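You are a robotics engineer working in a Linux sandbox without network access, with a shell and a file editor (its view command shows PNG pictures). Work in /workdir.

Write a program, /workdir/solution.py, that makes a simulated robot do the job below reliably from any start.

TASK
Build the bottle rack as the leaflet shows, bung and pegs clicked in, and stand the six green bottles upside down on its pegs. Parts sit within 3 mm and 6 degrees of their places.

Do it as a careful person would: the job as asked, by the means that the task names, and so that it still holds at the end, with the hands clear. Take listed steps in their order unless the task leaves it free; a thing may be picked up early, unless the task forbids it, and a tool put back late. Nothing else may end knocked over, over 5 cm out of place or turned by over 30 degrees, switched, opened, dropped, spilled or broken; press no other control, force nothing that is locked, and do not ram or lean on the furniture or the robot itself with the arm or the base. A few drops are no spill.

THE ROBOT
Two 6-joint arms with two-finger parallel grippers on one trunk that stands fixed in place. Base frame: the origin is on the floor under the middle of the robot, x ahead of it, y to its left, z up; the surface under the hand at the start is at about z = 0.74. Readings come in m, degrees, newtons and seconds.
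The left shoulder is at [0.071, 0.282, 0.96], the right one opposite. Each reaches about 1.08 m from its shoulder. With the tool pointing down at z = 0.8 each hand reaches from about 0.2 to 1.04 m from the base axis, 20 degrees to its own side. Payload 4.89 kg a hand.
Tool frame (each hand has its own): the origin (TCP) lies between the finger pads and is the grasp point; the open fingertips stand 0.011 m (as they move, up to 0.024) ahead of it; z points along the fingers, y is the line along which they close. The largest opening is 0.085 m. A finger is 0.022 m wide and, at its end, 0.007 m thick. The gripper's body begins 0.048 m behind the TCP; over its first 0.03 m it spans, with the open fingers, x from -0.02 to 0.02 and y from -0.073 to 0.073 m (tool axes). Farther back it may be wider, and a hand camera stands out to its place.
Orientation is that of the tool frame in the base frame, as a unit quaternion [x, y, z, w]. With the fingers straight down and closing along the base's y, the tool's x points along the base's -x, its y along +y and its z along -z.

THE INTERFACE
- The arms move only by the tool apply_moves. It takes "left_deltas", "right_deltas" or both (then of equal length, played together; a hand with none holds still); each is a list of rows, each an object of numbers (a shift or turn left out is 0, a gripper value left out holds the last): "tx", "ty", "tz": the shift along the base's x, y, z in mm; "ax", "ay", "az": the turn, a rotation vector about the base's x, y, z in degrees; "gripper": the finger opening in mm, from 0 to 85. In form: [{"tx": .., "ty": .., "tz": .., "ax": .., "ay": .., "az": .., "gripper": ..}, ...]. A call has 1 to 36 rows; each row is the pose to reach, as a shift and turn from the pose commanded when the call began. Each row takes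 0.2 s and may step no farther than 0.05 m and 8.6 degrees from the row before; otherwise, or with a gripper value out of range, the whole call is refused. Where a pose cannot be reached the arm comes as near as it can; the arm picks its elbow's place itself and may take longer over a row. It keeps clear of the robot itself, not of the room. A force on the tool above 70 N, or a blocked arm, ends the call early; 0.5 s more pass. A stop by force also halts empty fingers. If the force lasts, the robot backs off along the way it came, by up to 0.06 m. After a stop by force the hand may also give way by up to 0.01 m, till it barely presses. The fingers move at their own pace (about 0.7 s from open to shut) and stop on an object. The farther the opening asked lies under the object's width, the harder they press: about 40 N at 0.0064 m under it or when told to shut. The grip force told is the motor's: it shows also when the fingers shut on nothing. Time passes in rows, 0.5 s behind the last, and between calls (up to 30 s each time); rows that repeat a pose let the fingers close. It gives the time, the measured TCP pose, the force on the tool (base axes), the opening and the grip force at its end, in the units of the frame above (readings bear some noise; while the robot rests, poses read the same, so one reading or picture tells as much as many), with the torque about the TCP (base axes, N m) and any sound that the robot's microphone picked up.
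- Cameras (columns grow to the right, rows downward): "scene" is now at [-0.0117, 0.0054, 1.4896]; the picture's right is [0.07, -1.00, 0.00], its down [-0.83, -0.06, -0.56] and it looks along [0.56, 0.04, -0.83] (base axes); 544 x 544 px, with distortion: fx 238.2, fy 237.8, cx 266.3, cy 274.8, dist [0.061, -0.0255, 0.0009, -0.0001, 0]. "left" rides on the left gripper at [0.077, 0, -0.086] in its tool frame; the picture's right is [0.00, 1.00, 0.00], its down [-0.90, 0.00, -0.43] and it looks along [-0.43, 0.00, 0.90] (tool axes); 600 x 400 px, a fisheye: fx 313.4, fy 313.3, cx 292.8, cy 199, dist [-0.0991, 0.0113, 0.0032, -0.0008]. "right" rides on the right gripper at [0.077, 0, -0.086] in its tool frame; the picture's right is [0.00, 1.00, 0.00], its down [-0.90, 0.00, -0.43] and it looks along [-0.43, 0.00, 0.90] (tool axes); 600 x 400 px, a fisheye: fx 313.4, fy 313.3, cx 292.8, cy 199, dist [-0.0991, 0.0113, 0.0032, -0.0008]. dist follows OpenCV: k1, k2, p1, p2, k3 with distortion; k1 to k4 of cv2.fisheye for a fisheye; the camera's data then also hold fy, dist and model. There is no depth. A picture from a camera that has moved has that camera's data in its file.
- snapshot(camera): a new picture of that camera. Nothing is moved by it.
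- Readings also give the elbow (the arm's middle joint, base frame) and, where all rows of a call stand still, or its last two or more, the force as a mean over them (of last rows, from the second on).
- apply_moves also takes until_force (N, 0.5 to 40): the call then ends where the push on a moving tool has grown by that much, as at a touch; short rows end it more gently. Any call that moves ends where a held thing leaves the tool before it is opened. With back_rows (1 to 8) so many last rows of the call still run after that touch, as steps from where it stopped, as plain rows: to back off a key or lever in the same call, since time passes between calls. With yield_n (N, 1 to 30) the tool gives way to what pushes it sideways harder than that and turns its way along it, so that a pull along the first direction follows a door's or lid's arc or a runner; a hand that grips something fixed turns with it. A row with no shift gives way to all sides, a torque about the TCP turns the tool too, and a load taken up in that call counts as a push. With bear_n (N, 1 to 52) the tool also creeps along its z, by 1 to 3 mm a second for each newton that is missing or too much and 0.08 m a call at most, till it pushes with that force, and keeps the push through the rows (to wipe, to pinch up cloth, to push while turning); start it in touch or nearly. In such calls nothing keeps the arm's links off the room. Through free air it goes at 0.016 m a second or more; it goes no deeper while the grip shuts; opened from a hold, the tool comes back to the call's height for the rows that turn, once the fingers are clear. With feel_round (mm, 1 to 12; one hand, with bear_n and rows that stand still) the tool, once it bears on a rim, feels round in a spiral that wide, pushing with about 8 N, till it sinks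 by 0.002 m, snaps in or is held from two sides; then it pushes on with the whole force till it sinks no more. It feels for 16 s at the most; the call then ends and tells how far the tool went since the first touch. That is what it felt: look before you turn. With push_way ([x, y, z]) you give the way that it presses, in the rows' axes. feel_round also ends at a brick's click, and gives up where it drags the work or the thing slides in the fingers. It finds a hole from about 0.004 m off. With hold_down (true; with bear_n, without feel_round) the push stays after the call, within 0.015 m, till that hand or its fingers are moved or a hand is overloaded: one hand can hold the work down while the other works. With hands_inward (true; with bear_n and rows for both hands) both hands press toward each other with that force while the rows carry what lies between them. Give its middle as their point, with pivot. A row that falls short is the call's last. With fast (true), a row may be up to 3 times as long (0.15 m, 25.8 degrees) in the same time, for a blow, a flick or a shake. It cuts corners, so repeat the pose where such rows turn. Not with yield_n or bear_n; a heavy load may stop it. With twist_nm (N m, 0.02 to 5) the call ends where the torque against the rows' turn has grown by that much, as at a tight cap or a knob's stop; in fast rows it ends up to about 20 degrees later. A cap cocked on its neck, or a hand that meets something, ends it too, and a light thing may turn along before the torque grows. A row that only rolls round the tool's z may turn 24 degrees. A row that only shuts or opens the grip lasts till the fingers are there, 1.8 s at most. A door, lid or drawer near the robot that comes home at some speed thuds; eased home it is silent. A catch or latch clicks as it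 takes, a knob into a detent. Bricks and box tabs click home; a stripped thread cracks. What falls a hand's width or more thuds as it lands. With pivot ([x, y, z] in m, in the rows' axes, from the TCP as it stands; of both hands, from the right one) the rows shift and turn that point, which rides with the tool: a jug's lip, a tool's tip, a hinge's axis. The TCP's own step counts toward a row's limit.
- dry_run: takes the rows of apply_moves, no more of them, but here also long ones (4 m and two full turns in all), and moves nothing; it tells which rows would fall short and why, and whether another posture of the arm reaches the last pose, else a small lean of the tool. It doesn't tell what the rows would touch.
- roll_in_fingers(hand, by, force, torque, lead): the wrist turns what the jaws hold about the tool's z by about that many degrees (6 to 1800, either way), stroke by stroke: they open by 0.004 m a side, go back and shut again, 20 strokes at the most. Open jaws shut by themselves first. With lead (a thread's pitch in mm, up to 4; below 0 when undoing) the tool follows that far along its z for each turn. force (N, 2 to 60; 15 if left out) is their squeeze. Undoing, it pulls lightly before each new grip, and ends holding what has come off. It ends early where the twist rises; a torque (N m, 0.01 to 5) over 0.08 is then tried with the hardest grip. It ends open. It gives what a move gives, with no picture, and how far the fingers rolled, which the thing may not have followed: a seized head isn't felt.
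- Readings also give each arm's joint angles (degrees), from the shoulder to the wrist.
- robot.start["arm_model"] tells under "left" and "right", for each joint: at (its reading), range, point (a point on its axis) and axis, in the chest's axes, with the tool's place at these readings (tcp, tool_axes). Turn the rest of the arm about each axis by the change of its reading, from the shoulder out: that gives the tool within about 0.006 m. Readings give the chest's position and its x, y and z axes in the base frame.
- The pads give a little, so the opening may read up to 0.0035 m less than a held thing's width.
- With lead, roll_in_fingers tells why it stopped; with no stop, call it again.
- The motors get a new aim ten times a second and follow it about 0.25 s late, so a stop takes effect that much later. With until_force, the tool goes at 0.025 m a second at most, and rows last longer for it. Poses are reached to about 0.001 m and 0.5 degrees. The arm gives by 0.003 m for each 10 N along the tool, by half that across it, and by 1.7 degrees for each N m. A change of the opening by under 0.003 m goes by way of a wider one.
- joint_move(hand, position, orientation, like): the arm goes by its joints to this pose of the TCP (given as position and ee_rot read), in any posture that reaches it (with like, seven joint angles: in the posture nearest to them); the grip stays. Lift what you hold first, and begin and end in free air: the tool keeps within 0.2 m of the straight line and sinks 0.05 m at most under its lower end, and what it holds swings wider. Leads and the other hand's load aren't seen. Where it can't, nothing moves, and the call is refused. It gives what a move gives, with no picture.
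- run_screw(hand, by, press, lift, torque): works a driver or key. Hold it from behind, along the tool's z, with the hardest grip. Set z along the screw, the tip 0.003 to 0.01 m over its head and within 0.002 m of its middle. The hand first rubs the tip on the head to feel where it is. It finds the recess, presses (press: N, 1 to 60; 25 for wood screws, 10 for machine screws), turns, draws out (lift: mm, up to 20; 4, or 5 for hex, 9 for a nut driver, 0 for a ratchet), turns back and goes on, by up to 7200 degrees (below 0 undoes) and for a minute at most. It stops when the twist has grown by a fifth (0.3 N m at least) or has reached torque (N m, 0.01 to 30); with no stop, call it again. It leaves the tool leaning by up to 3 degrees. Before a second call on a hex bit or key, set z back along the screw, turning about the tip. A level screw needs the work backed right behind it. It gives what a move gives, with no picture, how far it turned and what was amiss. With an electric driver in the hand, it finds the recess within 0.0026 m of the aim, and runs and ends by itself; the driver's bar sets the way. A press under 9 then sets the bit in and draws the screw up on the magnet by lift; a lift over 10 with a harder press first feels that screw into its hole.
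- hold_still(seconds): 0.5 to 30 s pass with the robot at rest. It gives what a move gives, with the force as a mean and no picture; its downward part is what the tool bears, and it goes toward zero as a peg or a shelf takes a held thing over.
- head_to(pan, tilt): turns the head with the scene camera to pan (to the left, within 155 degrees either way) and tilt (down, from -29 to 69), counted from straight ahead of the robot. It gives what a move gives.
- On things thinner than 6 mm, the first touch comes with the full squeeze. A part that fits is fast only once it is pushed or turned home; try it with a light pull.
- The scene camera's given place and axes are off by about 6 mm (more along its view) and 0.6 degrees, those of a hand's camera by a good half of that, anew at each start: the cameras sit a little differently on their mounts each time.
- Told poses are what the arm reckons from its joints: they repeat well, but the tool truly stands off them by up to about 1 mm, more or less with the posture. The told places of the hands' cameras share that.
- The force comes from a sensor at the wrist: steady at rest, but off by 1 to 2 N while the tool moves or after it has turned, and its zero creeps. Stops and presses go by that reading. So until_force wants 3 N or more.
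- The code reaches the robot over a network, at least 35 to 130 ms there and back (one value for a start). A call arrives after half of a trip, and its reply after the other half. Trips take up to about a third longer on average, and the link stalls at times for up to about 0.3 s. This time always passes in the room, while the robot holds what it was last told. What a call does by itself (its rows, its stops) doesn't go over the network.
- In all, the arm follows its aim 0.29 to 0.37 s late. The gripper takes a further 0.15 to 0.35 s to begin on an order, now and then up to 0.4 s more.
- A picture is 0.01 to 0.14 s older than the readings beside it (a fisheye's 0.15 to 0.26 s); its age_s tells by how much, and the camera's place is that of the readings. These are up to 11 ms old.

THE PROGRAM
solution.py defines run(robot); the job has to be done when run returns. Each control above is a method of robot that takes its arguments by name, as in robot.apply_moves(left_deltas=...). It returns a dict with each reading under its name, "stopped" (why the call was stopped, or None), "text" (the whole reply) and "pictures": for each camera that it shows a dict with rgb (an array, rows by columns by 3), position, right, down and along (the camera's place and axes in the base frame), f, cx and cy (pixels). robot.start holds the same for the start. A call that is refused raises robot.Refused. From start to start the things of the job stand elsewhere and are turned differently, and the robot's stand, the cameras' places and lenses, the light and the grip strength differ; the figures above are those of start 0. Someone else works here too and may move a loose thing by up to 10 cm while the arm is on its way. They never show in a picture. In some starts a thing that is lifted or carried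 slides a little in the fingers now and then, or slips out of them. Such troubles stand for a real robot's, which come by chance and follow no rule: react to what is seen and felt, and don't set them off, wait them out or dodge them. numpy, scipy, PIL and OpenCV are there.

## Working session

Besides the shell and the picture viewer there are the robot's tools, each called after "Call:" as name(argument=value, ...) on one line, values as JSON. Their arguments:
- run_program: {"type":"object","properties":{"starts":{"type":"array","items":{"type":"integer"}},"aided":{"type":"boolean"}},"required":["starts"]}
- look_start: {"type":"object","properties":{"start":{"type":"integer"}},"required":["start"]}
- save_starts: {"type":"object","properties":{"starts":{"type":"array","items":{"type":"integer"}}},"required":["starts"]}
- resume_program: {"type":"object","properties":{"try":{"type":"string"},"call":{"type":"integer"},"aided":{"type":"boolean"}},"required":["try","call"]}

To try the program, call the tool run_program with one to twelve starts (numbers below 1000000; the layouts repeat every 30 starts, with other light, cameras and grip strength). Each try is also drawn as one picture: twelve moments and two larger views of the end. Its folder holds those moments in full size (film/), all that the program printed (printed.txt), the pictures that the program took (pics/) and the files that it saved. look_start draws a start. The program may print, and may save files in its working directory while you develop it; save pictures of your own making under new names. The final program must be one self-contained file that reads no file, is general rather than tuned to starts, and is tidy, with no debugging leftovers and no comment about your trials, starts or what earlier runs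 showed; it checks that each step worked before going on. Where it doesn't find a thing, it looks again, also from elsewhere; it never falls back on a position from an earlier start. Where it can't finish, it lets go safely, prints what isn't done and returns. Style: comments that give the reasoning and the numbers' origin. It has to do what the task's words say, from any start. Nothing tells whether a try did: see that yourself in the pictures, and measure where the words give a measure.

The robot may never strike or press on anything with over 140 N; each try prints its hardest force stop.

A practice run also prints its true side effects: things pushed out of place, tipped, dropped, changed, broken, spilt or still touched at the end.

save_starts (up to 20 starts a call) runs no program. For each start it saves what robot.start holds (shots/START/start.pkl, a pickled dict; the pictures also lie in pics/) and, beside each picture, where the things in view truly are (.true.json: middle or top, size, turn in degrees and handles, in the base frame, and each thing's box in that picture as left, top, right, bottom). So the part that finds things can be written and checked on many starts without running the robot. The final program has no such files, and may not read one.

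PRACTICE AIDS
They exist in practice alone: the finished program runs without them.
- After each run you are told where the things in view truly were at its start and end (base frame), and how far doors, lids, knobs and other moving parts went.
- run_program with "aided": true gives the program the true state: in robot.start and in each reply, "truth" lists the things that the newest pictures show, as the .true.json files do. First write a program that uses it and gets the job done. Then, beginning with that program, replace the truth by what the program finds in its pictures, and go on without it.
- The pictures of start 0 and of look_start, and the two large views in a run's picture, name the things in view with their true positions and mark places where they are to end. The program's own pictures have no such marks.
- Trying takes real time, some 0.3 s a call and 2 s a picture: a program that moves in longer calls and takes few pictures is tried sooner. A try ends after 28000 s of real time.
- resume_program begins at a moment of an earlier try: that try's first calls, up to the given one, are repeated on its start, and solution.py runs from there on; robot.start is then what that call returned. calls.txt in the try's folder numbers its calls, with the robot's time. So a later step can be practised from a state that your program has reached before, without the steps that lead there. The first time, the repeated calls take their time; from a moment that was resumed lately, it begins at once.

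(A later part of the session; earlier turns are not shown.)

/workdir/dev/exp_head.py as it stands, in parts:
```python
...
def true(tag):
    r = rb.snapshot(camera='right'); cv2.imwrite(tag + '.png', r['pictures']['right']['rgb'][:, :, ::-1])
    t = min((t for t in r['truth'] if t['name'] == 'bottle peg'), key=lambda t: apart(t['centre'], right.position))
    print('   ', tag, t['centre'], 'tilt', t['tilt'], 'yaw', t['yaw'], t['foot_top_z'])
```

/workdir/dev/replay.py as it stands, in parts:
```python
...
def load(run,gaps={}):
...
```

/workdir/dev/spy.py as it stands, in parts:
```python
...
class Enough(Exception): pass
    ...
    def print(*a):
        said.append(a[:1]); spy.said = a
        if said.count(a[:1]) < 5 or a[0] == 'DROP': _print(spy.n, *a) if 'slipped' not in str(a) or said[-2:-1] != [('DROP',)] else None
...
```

```bash
cd /workdir && cat src/c_vision.py
```

```text
# Seeing


def ramp(values, low, high):
    return np.clip((values - low) / (high - low), 0, 1)


def sample(image, pixels):
    """Bilinear lookup at a rows-by-columns array of pixel places; zero outside the picture."""
    return cv2.remap(image, pixels.astype(np.float32), None, cv2.INTER_LINEAR)


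class View:
    """One picture of a hand's camera, with its place and the cue maps derived from it."""

    def __init__(self, picture, tcp, tool_axes, gap):
        self.tool = tcp, tool_axes
        self.origin = np.array(picture["position"])
        self.axes = np.array([picture[name] for name in ("right", "down", "along")]).T
        self.told = tool_axes.T @ (self.origin - tcp), tool_axes.T @ self.axes
        self.focal = np.array([picture["f"], picture["fy"]])
        self.centre = np.array([picture["cx"], picture["cy"]])
        self.distortion = np.r_[np.array(picture["dist"])[::-1], 1.0]
        self.hand = [tcp + piece @ tool_axes.T for piece in hand_pieces(gap)]
        # Ratios of colours do not change with exposure; the 12 keeps the grain out of black.
        self.image = cv2.GaussianBlur(np.float32(picture["rgb"]), (0, 0), 0.7) + 12
        red, green, blue = np.log(self.image).transpose(2, 0, 1)
        # Warm or cool light leaves this measure alone: glass has 0.45, pegs -0.45, all else within 0.1 of zero.
        greenness = green - (red + blue) / 2
        # This one it shifts, so the table's blue is told halfway between the brightest parts and the bluest.
        blueness = blue - red
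        divide = (np.median(blueness[green >= np.percentile(green, 90)]) + np.percentile(blueness, 92)) / 2
        # Counting blueness as brightness sets the black bung off from the table as well as from a tray.
        # From close by, the bung and its shadow span up to 80 pixels.
        darkness = cv2.morphologyEx(blue + blueness, cv2.MORPH_BLACKHAT, np.ones((81, 81), np.uint8))
        self.cues = {"red": ramp(-greenness, 0.12, 0.35),
                     "green": ramp(np.minimum(greenness, green - blue), 0.1, 0.25),
                     "blue": np.float32(blueness > divide),
                     "dark": ramp(darkness, 0.5, 1.0) * ramp(np.maximum(red, green) - blue, 0.5, 0.3)}

    def calibrate(self, pads):
        """Place the camera so that the pads, which seem to stand as given in the tool frame, stand true."""
        (tcp, tool_axes), (origin, axes) = self.tool, self.told
        self.origin = tcp + tool_axes @ pads.axes.T @ (origin - pads.foot)
        self.axes = tool_axes @ pads.axes.T @ axes

    def project(self, points):
        local = (points - self.origin) @ self.axes
        radius = np.hypot(local[..., 0], local[..., 1]) + 1e-9
        angle = np.minimum(np.arctan2(radius, local[..., 2]), 1.5)
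        scale = angle * np.polyval(self.distortion, angle ** 2) / radius
        return self.centre + self.focal * local[..., :2] * scale[..., None]

    def faces(self, thing):
        return unit(thing.middle - self.origin) @ self.axes[:, 2] > 0.4

    def rim(self, piece):
        """Points on a convex piece's outline, some four pixels apart, and their outward normals."""
        rays = piece - self.origin
        ahead = unit(rays.mean(0))
        across = unit(np.cross(self.axes[:, 1], ahead))
        flat = rays @ np.c_[across, np.cross(ahead, across)] / np.maximum(rays @ ahead, 1e-3)[:, None]
        corners = piece[cv2.convexHull(np.float32(flat), returnPoints=False)[:, 0]]
        sides = np.roll(corners, -1, 0) - corners
        normals = np.cross(sides, corners - self.origin)
        sizes = np.linalg.norm(normals, axis=1) + 1e-12
        ends = np.r_[0, np.cumsum(self.focal[0] * sizes / ((corners + sides / 2 - self.origin) ** 2).sum(1))]
        count = int(np.clip(ends[-1] / 4, 16, 400))
        place = np.interp((np.arange(count) + 0.5) * ends[-1] / count, ends, np.arange(len(ends)))
        side = place.astype(int)
        return corners[side] + (place - side)[:, None] * sides[side], (normals / sizes[:, None])[side]

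    def cover(self, pieces):
        mask = np.zeros(self.image.shape[:2], np.float32)
        for piece in pieces:
            cv2.fillPoly(mask, [np.int32(self.project(self.rim(piece)[0]) * 16)], 1.0, shift=4)
        return mask

    def silhouette(self, things):
        return self.cover([piece for thing in things if self.faces(thing) for piece in thing.pieces()])

    def clear(self, things):
        """Where the picture shows something other than the lens's border, the hand and these things."""
        lens = np.zeros(self.image.shape[:2], np.float32)
        cv2.circle(lens, tuple(int(c) for c in self.centre), int(0.98 * self.focal[0]), 1.0, -1)
        free = lens * (1 - self.cover(self.hand)) * (1 - self.silhouette(things))
        return cv2.erode(free, np.ones((5, 5), np.uint8), borderValue=0)

    def clear_for(self, thing, others):
        """Where nothing hides the thing or, being of its kind, blends with it."""
        def in_the_way(other):
            if other.kind not in ROUND:
                return other.foot[2] > thing.foot[2] + 0.008
            nearer = np.linalg.norm(other.middle - self.origin) < np.linalg.norm(thing.middle - self.origin)
            return nearer or other.kind is thing.kind or thing.kind not in ROUND
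        return self.clear(filter(in_the_way, others))

    def colour_in(self, thing, clear):
        """How many of the thing's pixels show its colour, and how many are in sight."""
        inside = self.silhouette([thing]) * clear
        return np.array([(inside * self.cues[thing.kind.cue]).sum(), inside.sum()])

    def lacks(self, thing, others):
        """Whether a bung, peg or bottle is plainly not where it is believed to be."""
        clear = self.clear_for(thing, others)
        coloured, in_sight = self.colour_in(thing, clear)
        return sample(clear, self.project(thing.spheres()[None, :, :3])).mean() > 0.5 and coloured < 0.35 * in_sight

    def edges(self, thing, clear, reach):
        """For each visible point of the thing's outline: its place, its normal, a pixel's size there, how
        much the picture looks like that outline at each pixel step along the normal, whether it is a
        telltale, and its share of the whole outline."""
        rims = [self.rim(piece) for piece in thing.pieces()]
        points, normals = (np.vstack(part) for part in zip(*rims))
        # Any two parallel edges look like a rail; only its studs tell or, if they are hidden, its ends.
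        studs, ends = np.arange(len(points)) >= len(rims[0][0]), np.abs(normals @ thing.axes[:, 0]) > 0.3
        telltale = (studs if studs.any() else ends) & (thing.kind is RAIL)
        pixel = np.linalg.norm(points - self.origin, axis=1) / self.focal[0]
        steps = np.arange(-reach - 8, reach + 9)
        pixels = self.project(points[:, None] + steps[:, None] * (normals * pixel[:, None])[:, None])
        cue, colour = thing.kind.cue, sample(self.image, pixels)
        rise = np.gradient(colour, axis=1) / (colour.mean((1, 2), keepdims=True) + 1)
        # The divisors are the relative change per pixel that counts as half an edge; grain makes 0.01.
        if cue == "dark":
            contrast = np.maximum(rise[..., 2], 0) / 0.14
        elif cue == "light":
            contrast = np.maximum(-rise[..., 0], 0) / 0.07
        else:
            contrast = np.abs(rise).max(2) / 0.05
        response = contrast ** 2 / (1 + contrast ** 2)
        # Thinning puts a strong edge, which saturates over several pixels, at its steepest place.
        steepest = ndimage.maximum_filter1d(contrast, 3, axis=1)
        response *= (contrast / (steepest + 1e-6)) ** 3
        if cue == "plain":
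            # A rail's top is featureless, so an edge that lies beyond another belongs to its shadow.
            passed = np.maximum.accumulate(response * (contrast >= steepest), axis=1)
            response[~studs, 2:] *= 1 - passed[~studs, :-2]
        elif cue in ("red", "green"):
            # Glass mirrors its surroundings where the view grazes it, so other edges count too, but less.
            # It also shows lines within; they are told by its colour going on beyond them.
            tint = sample(self.cues[cue], pixels)
            fading, beyond = ramp(-np.gradient(tint, axis=1), 0.05, 0.4), np.roll(tint, -4, axis=1)
            response = np.maximum(fading, response * (0.6 if cue == "green" else 0.35)) * (1 - beyond)
        free = sample(clear, pixels)
        outer = np.ones(len(points), bool)
        if thing.kind in ROUND:
            outer = sample(self.silhouette([thing]), pixels)[:, steps == 2].ravel() < 0.5
        shown = outer & (free[:, steps == 0].ravel() > 0.5)
        parts = points, normals, pixel, (response * free)[:, 8:-8], telltale, outer / max(outer.sum(), 1)
        return [part[shown] for part in parts]


def fit(guess, views, spread, others=(), blur=4.0, pivot=None, frame=np.eye(3)):
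    """Move a thing's model until its outline lies on the pictures' edges. The spread says how far
    the guess may be off: mm along and degrees about the frame's axes. Edges attract from about blur
    pixels at first, and from one pixel in the end. The result tells how many whole outlines were in
    sight (seen), and how well edges and colour agree with them (match, 0 to 1)."""
    pivot = guess.middle if pivot is None else pivot
    scale = np.r_[np.array(spread[:3]) / 1000, np.radians(spread[3:])]
    views = [view for view in views if view.faces(guess)]
    clears = [view.clear_for(guess, others) for view in views]
    change, thing = np.zeros(7), Thing(guess.kind, guess.foot, guess.axes)
    if not views:
        return thing
    for width in np.geomspace(blur, 1.0, 4).tolist() + [1.0]:
        reach = int(2.5 * width + 2)
        steps = np.arange(-reach, reach + 1)
        found = [view.edges(thing, clear, reach) for view, clear in zip(views, clears)]
        points, normals, pixel, response, telltale, share = (np.concatenate(part) for part in zip(*found))
        # The seventh unknown lets the outline swell by half a pixel or so, as glare and blur make it do.
        slope = np.c_[np.c_[normals @ frame, np.cross(points - pivot, normals) @ frame] * scale / pixel[:, None],
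                      np.full(len(points), 0.5)]
        offset = slope[:, :6] @ change[:6]
        for _ in range(5):
            pull = response * np.exp(-0.5 * ((steps - (slope @ change - offset)[:, None]) / width) ** 2)
            total = pull.sum(1) + 1e-9
            # Each point is good to half a pixel, but eight neighbours err alike and count as one.
            weight = total / (total + 0.5) / (8 * 0.5 ** 2 * width)
            change = np.linalg.solve(np.eye(7) + slope.T * weight @ slope,
                                     slope.T @ (weight * (pull @ steps / total + offset)))
        turn = Rotation.from_rotvec(frame @ (change[3:6] * scale[3:])).as_matrix()
        thing = guess.carried(pivot + frame @ (change[:3] * scale[:3]) - turn @ pivot, turn)
    on_edge = ramp(pull.max(1), 0.1, 0.4)
    thing.seen, thing.match = float(share.sum()), float(on_edge[~telltale].sum() / max((~telltale).sum(), 8))
    if telltale.any():
        thing.match *= min(1.0, 0.3 + float(on_edge[telltale].mean()))
    if guess.kind.cue in views[0].cues:
        coloured, in_sight = sum(view.colour_in(thing, clear) for view, clear in zip(views, clears))
        thing.match *= float(coloured / (in_sight + 1))
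    return thing


def best_fit(guesses, *arguments, lead=0.03, **options):
    """The best of several fits; the first guess is the likeliest, so the others must match better by the lead."""
    fits = [fit(guess, *arguments, **options) for guess in guesses]
    return max(fits, key=lambda thing: thing.match + lead * (thing is fits[0]))


def refit(thing, views, others):
    """Measure anew where a thing stands on what it rests on; it is found from about 10 mm off. A rail
    needs a large lead, because the pan's ribs stand 5 mm beyond its ends and match them about as well.
    The pan needs a small blur, or the shadows on its inner walls draw the outline away from its rim."""
    turn = 0 if thing.kind in ROUND and not 20 < thing.tilt < 160 else 6 if thing.kind in ROUND else 1
    guesses = [Thing(thing.kind, thing.foot + about("z", thing.yaw) @ (x, y, 0), thing.axes)
               for x, y in [(0, 0)] + [(x, y) for x in (0.004, -0.004) for y in (0.004, -0.004)]]
    blur, lead = {RAIL: (2.5, 0.13), PAN: (2.5, 0.03)}.get(thing.kind, (5, 0.03))
    return best_fit(guesses, views, (3, 3, 0, 0, 0, turn), others, blur, lead=lead)


def seeming_pads(views):
    """Where one hand's open pads seem to be in the tool frame. The camera sits some 4 mm off its told
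    place, while the pads' true place is known, so this is the camera's calibration."""
    views = [copy.copy(view) for view in views]
    for view in views:
        (view.origin, view.axes), view.hand = view.told, hand_pieces(0.085)[2:]
    guesses = [Thing(PADS, np.multiply(signs, (0.004, 0.004, 0.006)))
               for signs in itertools.product((0, -1, 1), repeat=3)]
    return best_fit(guesses, views, (4, 4, 4, 0.2, 0.2, 0.2), blur=6)


def trued_pads(pads, views, pan, others):
    """That calibration refined, if three pictures show the whole pan. The pads are too near to tell a turn of the
    camera from a shift, but half a degree of it makes the pan seem to stand 2 mm elsewhere from each side."""
    seen = [refit(pan, [view], others) for view in views]
    if sum(one.certain and one.seen > 0.7 for one in seen) < 3:
        return pads
    places, slopes = [one.foot for one in seen], []
    for view in views:
        (tcp, axes), ray = view.tool, pan.foot - view.origin
        swings = np.cross(axes.T, pan.foot - tcp)
        slopes.append((swings - np.outer(swings[:, 2] / ray[2], ray)).T)
    offsets, slope = np.ravel(places - np.mean(places, 0)), np.vstack(slopes - np.mean(slopes, 0))
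    # Least squares, damped by a place's error, 0.3 mm, over the likely turn, 0.35 degrees.
    turn = np.linalg.solve(slope.T @ slope + 0.05 ** 2 * np.eye(3), slope.T @ offsets)
    trued = copy.copy(pads)
    if np.abs(offsets - slope @ turn).max() < 0.0008:
        trued.axes = Rotation.from_rotvec(turn).as_matrix() @ pads.axes
    return trued


def rest(thing, views, others):
    """Put a thing on the table or on a tray's or the pan's floor, by the colour round it, or on a rail that it
    stands over. Parallax tells a height to 2 % of the distance; what is higher than that rests on something else."""
    reach = thing.kind.radius + 0.007
    ring = np.array([thing.middle + about("z", yaw) @ (reach, 0, 0) for yaw in range(0, 360, 15)])
    if thing.kind is RAIL:
        ring = thing.at([(x, y, 0) for x in np.linspace(-0.12, 0.12, 12) for y in (reach, -reach)])
    ring[:, 2] = TABLE_Z
    votes, voters = poll(views, "blue", ring[None], [thing] + [other for other in others if other.kind in ROUND])
    floor = TABLE_Z + FLOOR * (votes.sum() < 0.4 * voters.sum())
    for rail in others:
        over = all(abs((thing.middle - rail.foot) @ rail.axes)[:2] < (0.13, 0.022))
        if over and rail.kind is RAIL and rail.tilt < 1 and (thing.kind is BUNG or thing.tilt < 1):
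            floor = rail.foot[2] + PEG_SEAT_Z
    if thing.lowest - floor < 0.02 * min(np.linalg.norm(view.origin - thing.middle) for view in views):
        thing.foot = thing.foot + UP * (floor - thing.lowest)
    return thing


def grid(area, step, height):
    """Points over the area (x0, y0, x1, y1) at a height above the table."""
    x, y = np.meshgrid(np.arange(area[0], area[2], step), np.arange(area[1], area[3], step), indexing="ij")
    return np.float32(np.dstack([x, y, np.full_like(x, TABLE_Z + height)]))


def poll(views, cue, points, hiding):
    """In how many pictures each point shows the cue, and in how many it is in sight."""
    votes, voters = 0, 0
    for view in views:
        clear, pixels = view.clear(hiding), view.project(points.reshape(-1, *points.shape[-2:]))
        votes, voters = votes + sample(view.cues[cue] * clear, pixels), voters + sample(clear, pixels)
    return votes.reshape(points.shape[:-1]), voters.reshape(points.shape[:-1])


def vote(*question):
    """The share of the pictures, counted as two at least, in which each point shows the cue."""
    votes, voters = poll(*question)
    return votes / (np.maximum(voters, 2) + 0.2)


def bare_table(views, things):
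    """Points on the table, 0.03 m apart, that are over 0.04 m from its edge and from all that stands on it.
    The floor and the robot have blue patches too, so only the largest blue area counts."""
    points = grid(REACH, 0.01, 0)
    areas = ndimage.label(ndimage.binary_erosion(vote(views, "blue", points, things) > 0.4))[0]
    room = ndimage.distance_transform_edt(areas == 1 + np.bincount(areas.ravel(), minlength=2)[1:].argmax(), 0.01)
    return points[::3, ::3][room[::3, ::3] > 0.03]


def overlaps(thing, others, share=0.0):
    """Whether more than this share of a thing lies within others that it could be mistaken for."""
    rivals = spheres_of(other for other in others if other.kind is thing.kind or {other.kind, thing.kind} <= set(ROUND))
    depth = 0.008 if thing.kind in ROUND else 0.003
    return np.mean([clearance(sphere[None], rivals) < -depth for sphere in thing.spheres()]) > share


def peaks(score, size, least, count):
    """Up to count cells of a map, best first, that exceed the least score and top a square of this size."""
    cells = np.argwhere((score == ndimage.maximum_filter(score, size)) & (score > least))
    return sorted(map(tuple, cells), key=lambda cell: -score[cell])[:count]


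def flat_guesses(kind, views, area, others, roll=0):
    """The likeliest places of a flat thing that lies with this roll. The pictures' edges are laid on a map
    of the table, as unit complex numbers at twice their angle so that contrast does not matter, and the
    thing's outline is slid over that map at each yaw."""
    model = Thing(kind, np.zeros(3), about("x", roll))
    model = model.put_on(np.zeros(3)) if roll else model
    step, edge_height = 0.0025, model.pieces()[0][:, 2].min()
    points = grid(area, step, edge_height + FLOOR * (kind is RAIL))
    edges, voters = 0, 0
    for view in views:
        pixels = view.project(points)
        clear = sample(view.clear([other for other in others if other.kind in ROUND]), pixels)
        clear = cv2.erode(clear, np.ones((7, 7), np.uint8))
        logs = cv2.GaussianBlur(sample(np.log(view.image), pixels), (0, 0), 0.8)
        doubled = ((np.gradient(logs, axis=0) + 1j * np.gradient(logs, axis=1)) ** 2).mean(2)
        edges, voters = edges + clear * doubled / (np.abs(doubled) + 0.04 ** 2), voters + clear
    edges = edges / np.maximum(voters, 1.5)
    half = int(np.linalg.norm(kind.points[:, :2], axis=1).max() / step) + 3
    score, best_yaw = np.zeros(edges.shape), np.zeros(edges.shape)
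    # The leaflet faces its reader; the others look alike after half a turn.
    for yaw in range(-45, 46, 2) if kind is LEAFLET else range(-90, 90, 2):
        drawing = np.zeros((2 * half + 1, 2 * half + 1), np.uint8)
        for number, piece in enumerate(model.pieces()):
            hull = cv2.convexHull(np.int32(((piece @ about("z", yaw).T)[:, 1::-1] / step + half) * 16))
            cv2.fillConvexPoly(drawing, hull, 0 if number else 255, cv2.LINE_AA, shift=4)
        drawing = cv2.GaussianBlur(np.float32(drawing), (0, 0), 0.7)
        outline = (np.gradient(drawing, axis=0) + 1j * np.gradient(drawing, axis=1)) ** 2
        outline /= np.abs(outline).sum()
        agreement = sum(cv2.filter2D(np.float32(part(edges)), -1, np.float32(part(outline)),
                                     borderType=cv2.BORDER_CONSTANT) for part in (np.real, np.imag))
        best_yaw[agreement > score] = yaw
        score = np.maximum(score, agreement)
    return [model.carried(points[cell] - UP * edge_height, about("z", best_yaw[cell]))
            for cell in peaks(score, int(kind.radius / step / 2) + 1, 0.1, 6 if kind is PAN else 20)]


def fit_aslant(rail, views, others):
    """Fit a rail that may have come to lie on a rim or on another thing."""
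    for rises, blur in (((0.004, 0.012, 0.020), 5), ((0,), 2.5)):
        guesses = [Thing(RAIL, rail.foot + UP * rise, rail.axes) for rise in rises]
        rail = best_fit(guesses, views, (6, 6, 6, 10, 4, 3), others, blur=blur, frame=rail.axes)
    return rail


def find_flat(kind, views, area, others, count):
    """Up to count pans, rails or leaflets besides the others."""
    spread = {PAN: (5, 5, 0, 0, 0, 2), RAIL: (4, 4, 2, 0, 0, 2), LEAFLET: (10, 20, 0, 0, 1, 3)}[kind]
    level = sorted((fit(guess, views, spread, others, blur=2.5 if kind is RAIL else 4)
                    for guess in flat_guesses(kind, views, area, others)), key=lambda thing: -thing.match)
    found = []

    def free(things, share):
        return [thing for thing in things if not overlaps(thing, others + found, share)]

    while len(found) < count:
        best = next((thing for thing in free(level, 0) if thing.seen > 1), Thing(kind, np.zeros(3)))
        if kind is RAIL and best.lowest > TABLE_Z + FLOOR + 0.002:
            # With one edge up on a rib it looks much as if it floated level. The tilt is measured to 4 degrees.
            aslant = fit_aslant(best, views, others)
            best = aslant if aslant.tilt > 6 and aslant.match > best.match - 0.02 else best
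        for roll in (0, 180, 90, -90) if kind is RAIL else ():
            if not best.certain:
                # A guess lies at the floor's height, so it cuts into a rail that the true one lies across.
                guesses = free(flat_guesses(kind, views, area, others, roll) if roll else level, 0.6)[:5]
                for thing in free([fit_aslant(guess, views, others) for guess in guesses], 0.15):
                    # Without its studs in full view, a rail is easily mimicked by the rims of the trays.
                    if thing.seen > 1 and thing.match > best.match + 0.05 and (thing.certain or not roll):
                        best = thing
        if not best.convincing:
            break
        found.append(best)
    return found


def fit_fallen(kind, cloud, views, others):
    """Fit a thing that may lie in any way within a cloud of points. Tried are: upright, along the cloud's
    longest extent, and level along that of its low part, since a few pictures leave a cloud too tall."""
    low = cloud[cloud[:, 2] < cloud[:, 2].min() + kind.radius]
    lies = [(cloud, UP)]
    if kind is BUNG:
        # It is as wide as it is long. It lies on its flange and plug, on its flange and knob, or on its knob.
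        lies += [(low, about("ZY", [yaw, tilt])[:, 2]) for yaw in range(0, 360, 45) for tilt in (50, 108)]
        lies += [(cloud, -UP)]
    else:
        for part, weights in ((cloud, 1), (low, (1, 1, 0))):
            longest = np.linalg.svd((part - part.mean(0)) * weights, full_matrices=False)[2][0]
            lies += [(part, longest), (part, -longest)]
    spread = (10, 10, 10, 15, 15, 15)
    guesses = [Thing(kind, part.mean(0) - way * 0.42 * kind.height, axes_along(way)) for part, way in lies]
    thing = best_fit([fit(guess, views, spread, others, blur=8) for guess in guesses], views, spread, others)
    # A slight tilt is an error of measuring, which is greater for the squat bung.
    thing.axes = axes_along(UP if thing.tilt < (20 if kind is BUNG else 8) else thing.axes[:, 2])
    return thing


def find_round(kind, views, area, others, count):
    """Up to count bungs, pegs or bottles besides the others, standing or fallen. Points in space that
    show the thing's colour in all pictures suggest where to try its model."""
    step = kind.radius / 3
    levels = np.array([grid(area, step, z) for z in np.linspace(FLOOR + step, kind.height + 0.01, 7)])
    found = []
    while len(found) < count:
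        known, candidates = others + found, []
        # The leaflet is left out with the known things, as its drawings have the real things' colours.
        votes = vote(views, kind.cue, levels, [other for other in known if other.kind not in (PAN, RAIL)])
        column = ndimage.gaussian_filter(votes.mean(0), 1)
        if kind is BUNG:
            # Shadows are dark too, but not so compact.
            column -= ndimage.gaussian_filter(column, 4)
        uprights = {cell: fit(Thing(kind, np.r_[levels[0][cell][:2], TABLE_Z + FLOOR / 2]), views, (8, 8, 5, 0, 0, 0),
                              known) for cell in peaks(column, 9, 0.06, 10)}
        for (i, j), thing in sorted(uprights.items(), key=lambda item: -item[1].match):
            labels = ndimage.label(votes > 0.75 * votes[:, i, j].max())[0]
            near = np.linalg.norm(levels[..., :2] - levels[0, i, j, :2], axis=3) < kind.height
            cloud = levels[near & (labels == labels[:, i, j].max())]
            if thing.match < kind.least_match + 0.3 and len(cloud) > 3:
                fallen = fit_fallen(kind, cloud, views, known)
                thing = fallen if fallen.match > thing.match + 0.08 else thing
            if thing.convincing and thing.seen > 1 and not overlaps(thing, known):
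                candidates.append(thing)
                if thing.certain:
                    break
        if not candidates:
            break
        found.append(max(candidates, key=lambda thing: thing.match))
    return found


def find(kind, views, area, others, count=1):
    found = (find_round if kind in ROUND else find_flat)(kind, views, area, others, count)
    return [thing if kind is LEAFLET else (refit if kind is PAN else rest)(thing, views, others) for thing in found]


def drain_of(pan):
    return Thing(DRAIN, pan.at(DRAIN_AT))
```

```bash
cd /workdir && cat dev/exp_head.py dev/exp.py; ls runs | tail -15; cat dev/build.sh; ls runs/053*/; cat runs/053*/printed.txt | head -80
```

```text
import pickle
class R:
    def __init__(s, robot):
        s.r = robot; s.Refused = robot.Refused
        s.start = dict(pickle.load(open('/workdir/shots/4/start.pkl', 'rb'))); s.start.update(robot.start); s.last = s.start
    def __getattr__(s, k):
        def f(**kw):
            r = getattr(s.r, k)(**kw)
            if k != 'snapshot': s.last = r
            return r
        return f
def setup(robot):
    global rb, job, right, left, say, shot
    rb = R(robot); job = Job(rb); left, right = job.arms
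    def say(tag, h='right'):
        r = rb.last; a = right if h == 'right' else left
        print(tag, 't%.0f' % r['time_s'], np.round(pose_of(a.position, a.axes) * [1e3, 1e3, 1e3, 1, 1, 1], 1), 'g%.1f' % (a.gap * 1e3), 'F', r[h + '_wrist_force'], 'T', r[h + '_ft_torque'], {k: v for k, v in r.items() if 'mean' in k and h in k}, r.get('heard') or '', r['stopped'] or '')
    def shot(tag, cam='right'):
        cv2.imwrite(tag + '.png', rb.snapshot(camera=cam)['pictures'][cam]['rgb'][:, :, ::-1])
np.set_printoptions(suppress=True)
def hold(spot=(0.42, -0.19), force=50):
    spot = np.r_[spot, 0.744]
    p = pose_at(spot, -90, 35); p = shifted(p, -axes_of(p)[:, 2] * 0.024 + UP * 0.02)
    left.move(pose_at((0.5, 0.1, 1.11), -60, 20), gap=0)
    left.move(shifted(p, UP * 0.12 + (0, 0.05, 0))); left.move(p)
    left.lower(shifted(p, -UP * 0.025), 5)
    left.play([left.pose], settle=8, bear_n=force, push_way=[0, 0, -1], hold_down=True); say('press', 'left')
def true(tag):
    r = rb.snapshot(camera='right'); cv2.imwrite(tag + '.png', r['pictures']['right']['rgb'][:, :, ::-1])
    t = min((t for t in r['truth'] if t['name'] == 'bottle peg'), key=lambda t: apart(t['centre'], right.position))
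    print('   ', tag, t['centre'], 'tilt', t['tilt'], 'yaw', t['yaw'], t['foot_top_z'])
def run(robot):
    setup(robot)
    right.fingers(0); say('grip')
    right.lift(0.02, settle=3); say('up')
    right.lift(-0.008, settle=3); say('up')
    for k in range(20):
        r = rb.hold_still(seconds=30); right.read(r)
        say('wait')
        if k % 3 == 0: true('b%d' % k)
        if r['stopped'] or right.pull < 1: break
    true('c')
    for k in range(2):
        r = rb.hold_still(seconds=5); right.read(r); say('wait')
    for k in range(3):
        right.lift(0.008, settle=3); say('up')
    true('d')
046_start195
046_start196
046_start197
046_start198
046_start199
046_start200
046_start201
047_start124
048_start124
049_start124
050_start124
051_start124
052_start124
053_start124
054_start124
# build.sh [spy [drops-dict]]
cd /workdir; cat src/*.py > solution.py
[ -n "$1" ] && cat dev/spy.py >> solution.py
[ -n "$2" ] && python -c "import sys; print(open('dev/drops.py').read().replace('%s', sys.argv[1], 1))" "$2" >> solution.py
python -c "import solution" && echo built; date
b0.png
b1.png
b2.png
b3.png
b4.png
b5.png
b6.png
calls.txt
film
film.png
pics
printed.txt
solution.py
grip t250 [ 372.  -255.8  792.2  -29.8   25.     0.6] g14.7 F [0.2, 0.5, -0.5] T [0.16, -0.12, 0.06] {'right_mean force': [-0.04, 0.31, -0.39]}  
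press t262 [ 420.2 -175.8  769.5  -90.    36.3    0.4] g0.0 F [-9.7, 7.8, 51.3] T [-0.16, 0.24, 0.09] {'left_mean force': [-7.85, 5.77, 43.43]}  
up t264 [ 372.  -255.9  792.2  -29.9   25.4    0.6] g14.7 F [3.2, 1.2, -18.9] T [0.08, -0.38, 0.03] {'right_mean force': [4.28, 0.88, -19.82]}  
wait t290 [ 372.4 -256.2  794.4  -30.    25.8    0.6] g14.7 F [1.1, -0.6, -17.3] T [-0.08, -0.36, -0.02] {'right_mean force': [1.0, -0.73, -20.66]}  
    b0 [0.37, -0.255, 0.787] tilt 4 yaw -135.0 [0.746, 0.828]
up t291 [ 372.4 -256.2  794.5  -30.    25.8    0.6] g14.7 F [2.3, -1.4, -18.2] T [0.01, -0.42, -0.03] {'right_mean force': [0.56, -0.99, -17.57]}  
wait t317 [ 371.7 -256.1  796.1  -29.9   25.8    0.7] g14.7 F [-1.0, -0.9, -12.2] T [-0.11, -0.39, -0.09] {'right_mean force': [-0.32, -0.95, -14.39]}  
    b1 [0.369, -0.254, 0.788] tilt 5 yaw -135.0 [0.747, 0.83]
up t318 [ 371.7 -256.2  796.1  -29.9   25.7    0.8] g14.7 F [2.8, -0.4, -18.1] T [0.08, -0.52, 0.0] {'right_mean force': [-0.91, 0.39, -14.47]}  
wait t337 [ 372.6 -255.8  800.9  -30.1   26.1    0.9] g14.7 F [0.3, -2.6, -3.4] T [0.13, -0.56, -0.02] {'right_mean force': [-1.61, -1.96, -8.05]}  stopped (left hand): the force on the tool passed its limit at 70 N (the readings are from after the stop); the commanded pose is now the measured one
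    b2 [0.368, -0.253, 0.789] tilt 5 yaw -136.0 [0.748, 0.831]
up t338 [ 372.4 -256.1  803.   -30.    26.     0.9] g14.7 F [-0.5, -1.4, -4.0] T [0.09, -0.57, -0.14] {'right_mean force': [-0.42, -1.19, -4.63]}  
wait t364 [ 372.9 -255.8  804.2  -30.1   26.     1. ] g14.4 F [1.8, -1.6, 3.8] T [0.26, -0.48, -0.09] {'right_mean force': [-0.84, -0.44, 1.21]}  
    b3 [0.366, -0.252, 0.79] tilt 5 yaw -130.0 [0.748, 0.831]
up t365 [ 372.4 -256.   806.8  -30.1   25.9    0.9] g14.4 F [-1.0, -0.9, -4.6] T [0.12, -0.58, -0.12] {'right_mean force': [0.39, -0.32, -5.1]}  
wait t391 [ 372.4 -255.6  808.6  -30.1   25.9    1. ] g14.7 F [1.3, -1.9, -4.2] T [0.15, -0.67, -0.1] {'right_mean force': [-0.56, -0.59, 1.25]}  
    b4 [0.368, -0.253, 0.79] tilt 5 yaw -131.0 [0.748, 0.832]
up t392 [ 372.1 -255.6  810.8  -30.    25.8    1. ] g14.7 F [-3.9, -0.7, 0.0] T [-0.02, -0.29, -0.28] {'right_mean force': [-0.21, -0.68, -4.91]}  
wait t418 [ 371.7 -255.4  813.   -29.9   25.4    0.6] g14.7 F [-0.7, 0.0, 4.9] T [0.03, 0.02, -0.01] {'right_mean force': [-0.29, -0.62, 0.54]}  
    b5 [0.371, -0.255, 0.793] tilt 5 yaw -126.0 [0.752, 0.835]
up t419 [ 371.8 -255.3  816.2  -29.9   25.4    0.4] g14.7 F [-0.5, 0.0, -0.2] T [-0.01, -0.06, 0.0] {'right_mean force': [-0.35, -0.08, -0.49]}  
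wait t444 [ 371.8 -255.3  816.3  -29.9   25.4    0.4] g14.7 F [-0.1, 0.3, 0.1] T [-0.02, 0.01, -0.02] {'right_mean force': [-0.23, 0.15, -0.05]}  
    b6 [0.371, -0.255, 0.796] tilt 5 yaw -126.0 [0.755, 0.838]
up t446 [ 371.9 -255.5  820.3  -29.9   25.4    0.4] g14.7 F [0.1, -0.2, 0.2] T [0.05, 0.04, -0.01] {'right_mean force': [-0.07, -0.21, -0.08]}  
```

```bash
cd /workdir && tail -22 runs/053_start124/solution.py; python - <<'E'
import json,glob
seen={}
for f in glob.glob('shots/4/pics/*.true.json'):
    d=json.load(open(f))
    for t in (d if isinstance(d,list) else d.get('things',d)):
        seen[(t['name'],tuple(t.get('centre') or t.get('top')))]={k:v for k,v in t.items() if k not in('box','name','centre')}
for k in sorted(seen): print(k, seen[k])
E
cat runs/043_start184/printed.txt; cat runs/041_start154/printed.txt; wc -l runs/043_start184/calls.txt
```

```text
    spot = np.r_[spot, 0.744]
    p = pose_at(spot, -90, 35); p = shifted(p, -axes_of(p)[:, 2] * 0.024 + UP * 0.02)
    left.move(pose_at((0.5, 0.1, 1.11), -60, 20), gap=0)
    left.move(shifted(p, UP * 0.12 + (0, 0.05, 0))); left.move(p)
    left.lower(shifted(p, -UP * 0.025), 5)
    left.play([left.pose], settle=8, bear_n=force, push_way=[0, 0, -1], hold_down=True); say('press', 'left')
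def true(tag):
    r = rb.snapshot(camera='right'); cv2.imwrite(tag + '.png', r['pictures']['right']['rgb'][:, :, ::-1])
    t = min((t for t in r['truth'] if t['name'] == 'bottle peg'), key=lambda t: apart(t['centre'], right.position))
    print('   ', tag, t['centre'], 'tilt', t['tilt'], 'yaw', t['yaw'], t['foot_top_z'])
def run(robot):
    setup(robot)
    right.lift(-0.008)
    right.fingers(0); say('grip')
    hold((0.42, -0.19))
    r = rb.apply_moves(right_deltas=[{'tz': z} for z in (2, 4, 6, 6, 6)]); right.read(r); say('up')
    for k in range(7):
        r = rb.hold_still(seconds=25); right.read(r)
        say('wait'); true('b%d' % k)
        dz = float(np.clip((18 - right.pull) / 3, 0, 4))
        r = rb.apply_moves(right_deltas=[{'tz': dz}] * 3); right.read(r); say('up')
        if r['stopped'] or right.position[2] > 0.84: break
('bottle peg', (0.369, 0.093, 0.78)) {'size': [0.03, 0.03, 0.08], 'yaw': 51.0, 'tilt': 0, 'foot_top_z': [0.74, 0.82]}
('bottle peg', (0.37, -0.254, 0.785)) {'size': [0.03, 0.03, 0.08], 'yaw': -135.0, 'tilt': 3, 'foot_top_z': [0.744, 0.826]}
('bottle peg', (0.377, -0.388, 0.78)) {'size': [0.03, 0.03, 0.08], 'yaw': 2.0, 'tilt': 0, 'foot_top_z': [0.74, 0.82]}
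('bottle peg', (0.451, -0.175, 0.784)) {'size': [0.03, 0.03, 0.08], 'yaw': 87.0, 'tilt': 0, 'foot_top_z': [0.744, 0.824]}
('bottle peg', (0.751, -0.163, 0.78)) {'size': [0.03, 0.03, 0.08], 'yaw': -162.0, 'tilt': 0, 'foot_top_z': [0.74, 0.82]}
('bottle peg', (0.881, -0.205, 0.78)) {'size': [0.03, 0.03, 0.08], 'yaw': 14.0, 'tilt': 0, 'foot_top_z': [0.74, 0.82]}
('drain bung', (0.396, -0.202, 0.756)) {'size': [0.022, 0.022, 0.024], 'yaw': -176.0, 'tilt': 0, 'foot_top_z': [0.744, 0.768]}
('drip pan', (0.57, 0.158, 0.749)) {'size': [0.296, 0.2, 0.018], 'yaw': -86.0, 'tilt': 0, 'foot_top_z': [0.74, 0.758]}
('peg rail', (0.535, -0.098, 0.755)) {'size': [0.264, 0.046, 0.023], 'yaw': 0.0, 'tilt': 0, 'foot_top_z': [0.744, 0.767]}
('peg rail', (0.681, -0.363, 0.751)) {'size': [0.264, 0.046, 0.023], 'yaw': 0.0, 'tilt': 0, 'foot_top_z': [0.74, 0.763]}
('stubby beer bottle', (0.401, 0.236, 0.815)) {'size': [0.056, 0.056, 0.15], 'yaw': 142.0, 'tilt': 0, 'foot_top_z': [0.74, 0.89]}
('stubby beer bottle', (0.413, 0.431, 0.819)) {'size': [0.056, 0.056, 0.15], 'yaw': -102.0, 'tilt': 0, 'foot_top_z': [0.744, 0.894]}
('stubby beer bottle', (0.426, 0.52, 0.819)) {'size': [0.056, 0.056, 0.15], 'yaw': -92.0, 'tilt': 0, 'foot_top_z': [0.744, 0.894]}
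('stubby beer bottle', (0.524, 0.438, 0.819)) {'size': [0.056, 0.056, 0.15], 'yaw': -151.0, 'tilt': 0, 'foot_top_z': [0.744, 0.894]}
('stubby beer bottle', (0.634, 0.416, 0.819)) {'size': [0.056, 0.056, 0.15], 'yaw': -65.0, 'tilt': 0, 'foot_top_z': [0.744, 0.894]}
('stubby beer bottle', (0.671, 0.566, 0.819)) {'size': [0.056, 0.056, 0.15], 'yaw': 104.0, 'tilt': 0, 'foot_top_z': [0.744, 0.894]}
Setback: a rail is not where it was seen.
Setback: a peg is stuck to what it stands on.
Setback: a peg is stuck to what it stands on.
Not done: the second row of pegs (2 of 3 in place), the second row of bottles (2 of 3 in place).
Setback: a peg is stuck to what it stands on.
Setback: a peg is stuck to what it stands on.
Not done: the second row of pegs (2 of 3 in place), the second row of bottles (2 of 3 in place).
319 runs/043_start184/calls.txt
```

```bash
cd /workdir && cat dev/spy.py dev/smoke.py; ls dev; cat dev/replay.py
```

```text
# ---- dev only ----
import pickle, sys
class Spy:
    def __init__(s, robot):
        s.r = robot; s.start = robot.start; s.Refused = robot.Refused; s.n = 0; s.job = None; s.said = None
        s.f = open('log.pkl', 'wb'); s.dump('start', {}, robot.start); s.hook = None
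    def dump(s, k, kw, r):
        r = dict(r); P = {}
        for c, p in r.get('pictures', {}).items():
            p = dict(p); p['png'] = cv2.imencode('.png', p.pop('rgb'))[1]; P[c] = p
        r['pictures'] = P if k in ('snapshot', 'start') else {}
        f = sys._getframe(2); stack = []
        while f and f.f_code.co_name != 'run': stack.append(f.f_code.co_name); f = f.f_back
        b = [(t.kind.name, t.foot, t.axes) for t in s.job.bench.things] if s.job else []
        pads = {a.name: (a.pads.foot, a.pads.axes, a.pads.match) for a in s.job.arms} if s.job else {}
        loads = {a.name: s.job.bench.things.index(a.load.thing) for a in s.job.arms if a.load and a.load.thing in s.job.bench.things} if s.job else {}
        pickle.dump(dict(n=s.n, call=k, kw=kw, reply=r, stack=stack[::-1], belief=b, pads=pads, loads=loads, said=s.said), s.f); s.f.flush(); s.said = None
        return stack
    def __getattr__(s, k):
        def f(**kw):
            r = (s.hook and s.hook(s, k, kw)) or getattr(s.r, k)(**kw); s.n += 1
            s.dump(k, kw, r)
            return r
        return f
_print = print
class Enough(Exception): pass
def run(robot):
    global print
    spy = Spy(robot)
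    said = []
    def print(*a):
        said.append(a[:1]); spy.said = a
        if said.count(a[:1]) < 5 or a[0] == 'DROP': _print(spy.n, *a) if 'slipped' not in str(a) or said[-2:-1] != [('DROP',)] else None
    spy.hook = globals().get('HOOK')
    spy.job = job = Job(spy)
    try:
        job.build()
        job.finish()
    except Enough: print('cut short')
"""the built solution.py (with any dev hooks) against the mock"""
exec(open('/workdir/dev/mock.py').read().split("if __name__")[0])
import os,warnings; warnings.filterwarnings('ignore'); os.chdir('/tmp')
src=open('/workdir/solution.py').read()
if '# ---- dev only' in src: exec(src[src.index('# ---- dev only'):])
trial(int(sys.argv[1]) if len(sys.argv)>1 else 4)
base.py
build.sh
bung.py
bung.sh
common.py
dbg.py
drops.py
ed.py
exp.py
exp_head.py
held.py
held_data.py
held_unaided.py
lab.py
lay.py
layouts.py
light.py
log.py
m.py
mk.sh
mock.py
mont.py
moves.py
panfit.py
panhover.py
panshift.py
pegheld.py
pegheld_collect.py
poses.py
rails.py
rect.py
reg.py
replay.py
seat.py
skeleton.py
smoke.py
spy.py
stats.py
t_hover.py
t_survey.py
v.py
"""views of an unaided run from its pics/: vs=load(run); vs['051_right']"""
__name__='x'
exec(open('/workdir/dev/log.py').read())
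import json,glob,os
def load(run,gaps={}):
    st=pickle.load(open('/workdir/shots/%d/start.pkl'%(int(run.split('start')[1])%30),'rb')); V={}
    for f in sorted(glob.glob(f'/workdir/runs/{run}/pics/*t.png')):
        name=os.path.basename(f)[:-4]; h=name[4:]
        if name[:3]=='000': continue
        d=json.load(open(f[:-3]+'json')); d['rgb']=cv2.imread(f)[:,:,::-1]
        o,a=View(st['pictures'][h],np.array(st[h+'_position']),Rotation.from_quat(st[h+'_ee_rot']).as_matrix(),0.085).told
        V[name]=(d,o,a)
    pads={}
    def get(name,gap=0.085):
        d,o,a=V[name]; R=np.array([d[k] for k in('right','down','along')]).T@a.T
        v=View(d,np.array(d['position'])-R@o,R,gap); v.d=d; v.name=name; v.side=name[4:]
        if v.side in pads: v.calibrate(pads[v.side])
        return v
    for h,n in(('left',3),('right',4)): pads[h]=seeming_pads([get(k) for k in [k for k in V if k[4:]==h][:n]])
    get.names=list(V)
    return get
```

Call:
look_start(start=4)

```text
time_s: 0.0
left_position: [0.6286, 0.5033, 0.9781]
left_ee_rot: [0.001, 1.0, 0.0, 0.0]
left_wrist_force: [0.0, 0.0, 0.0]
left_ft_torque: [0.0, 0.0, 0.0]
left_finger_gap: 0.0853
left_grip_force: 0.1
left_joint angles: [-21.8, 13.3, 0.0, 99.7, 113.0, 90.0, -21.9]
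left_elbow: [0.1539, 0.4501, 1.374]
right_position: [0.5529, -0.0925, 1.0697]
right_ee_rot: [0.0, 1.0, 0.0, 0.0]
right_wrist_force: [0.0, 0.0, 0.0]
right_ft_torque: [0.0, 0.0, 0.0]
right_finger_gap: 0.0853
right_grip_force: 0.2
right_joint angles: [20.5, 12.2, 0.0, 87.2, 99.4, 90.0, 20.5]
right_elbow: [0.1409, -0.3821, 1.375]
chest position: [-0.0001, 0.0001, 0.9599]
chest axes: [[1.0, 0.0, 0.0], [0.0, 1.0, 0.0], [0.0, 0.0, 1.0]]
head pan, tilt: [7.6, 49.9]
pictures: runs/055_start4/pics/000_scene.png, runs/055_start4/pics/000_right.png, runs/055_start4/pics/000_left.png
```

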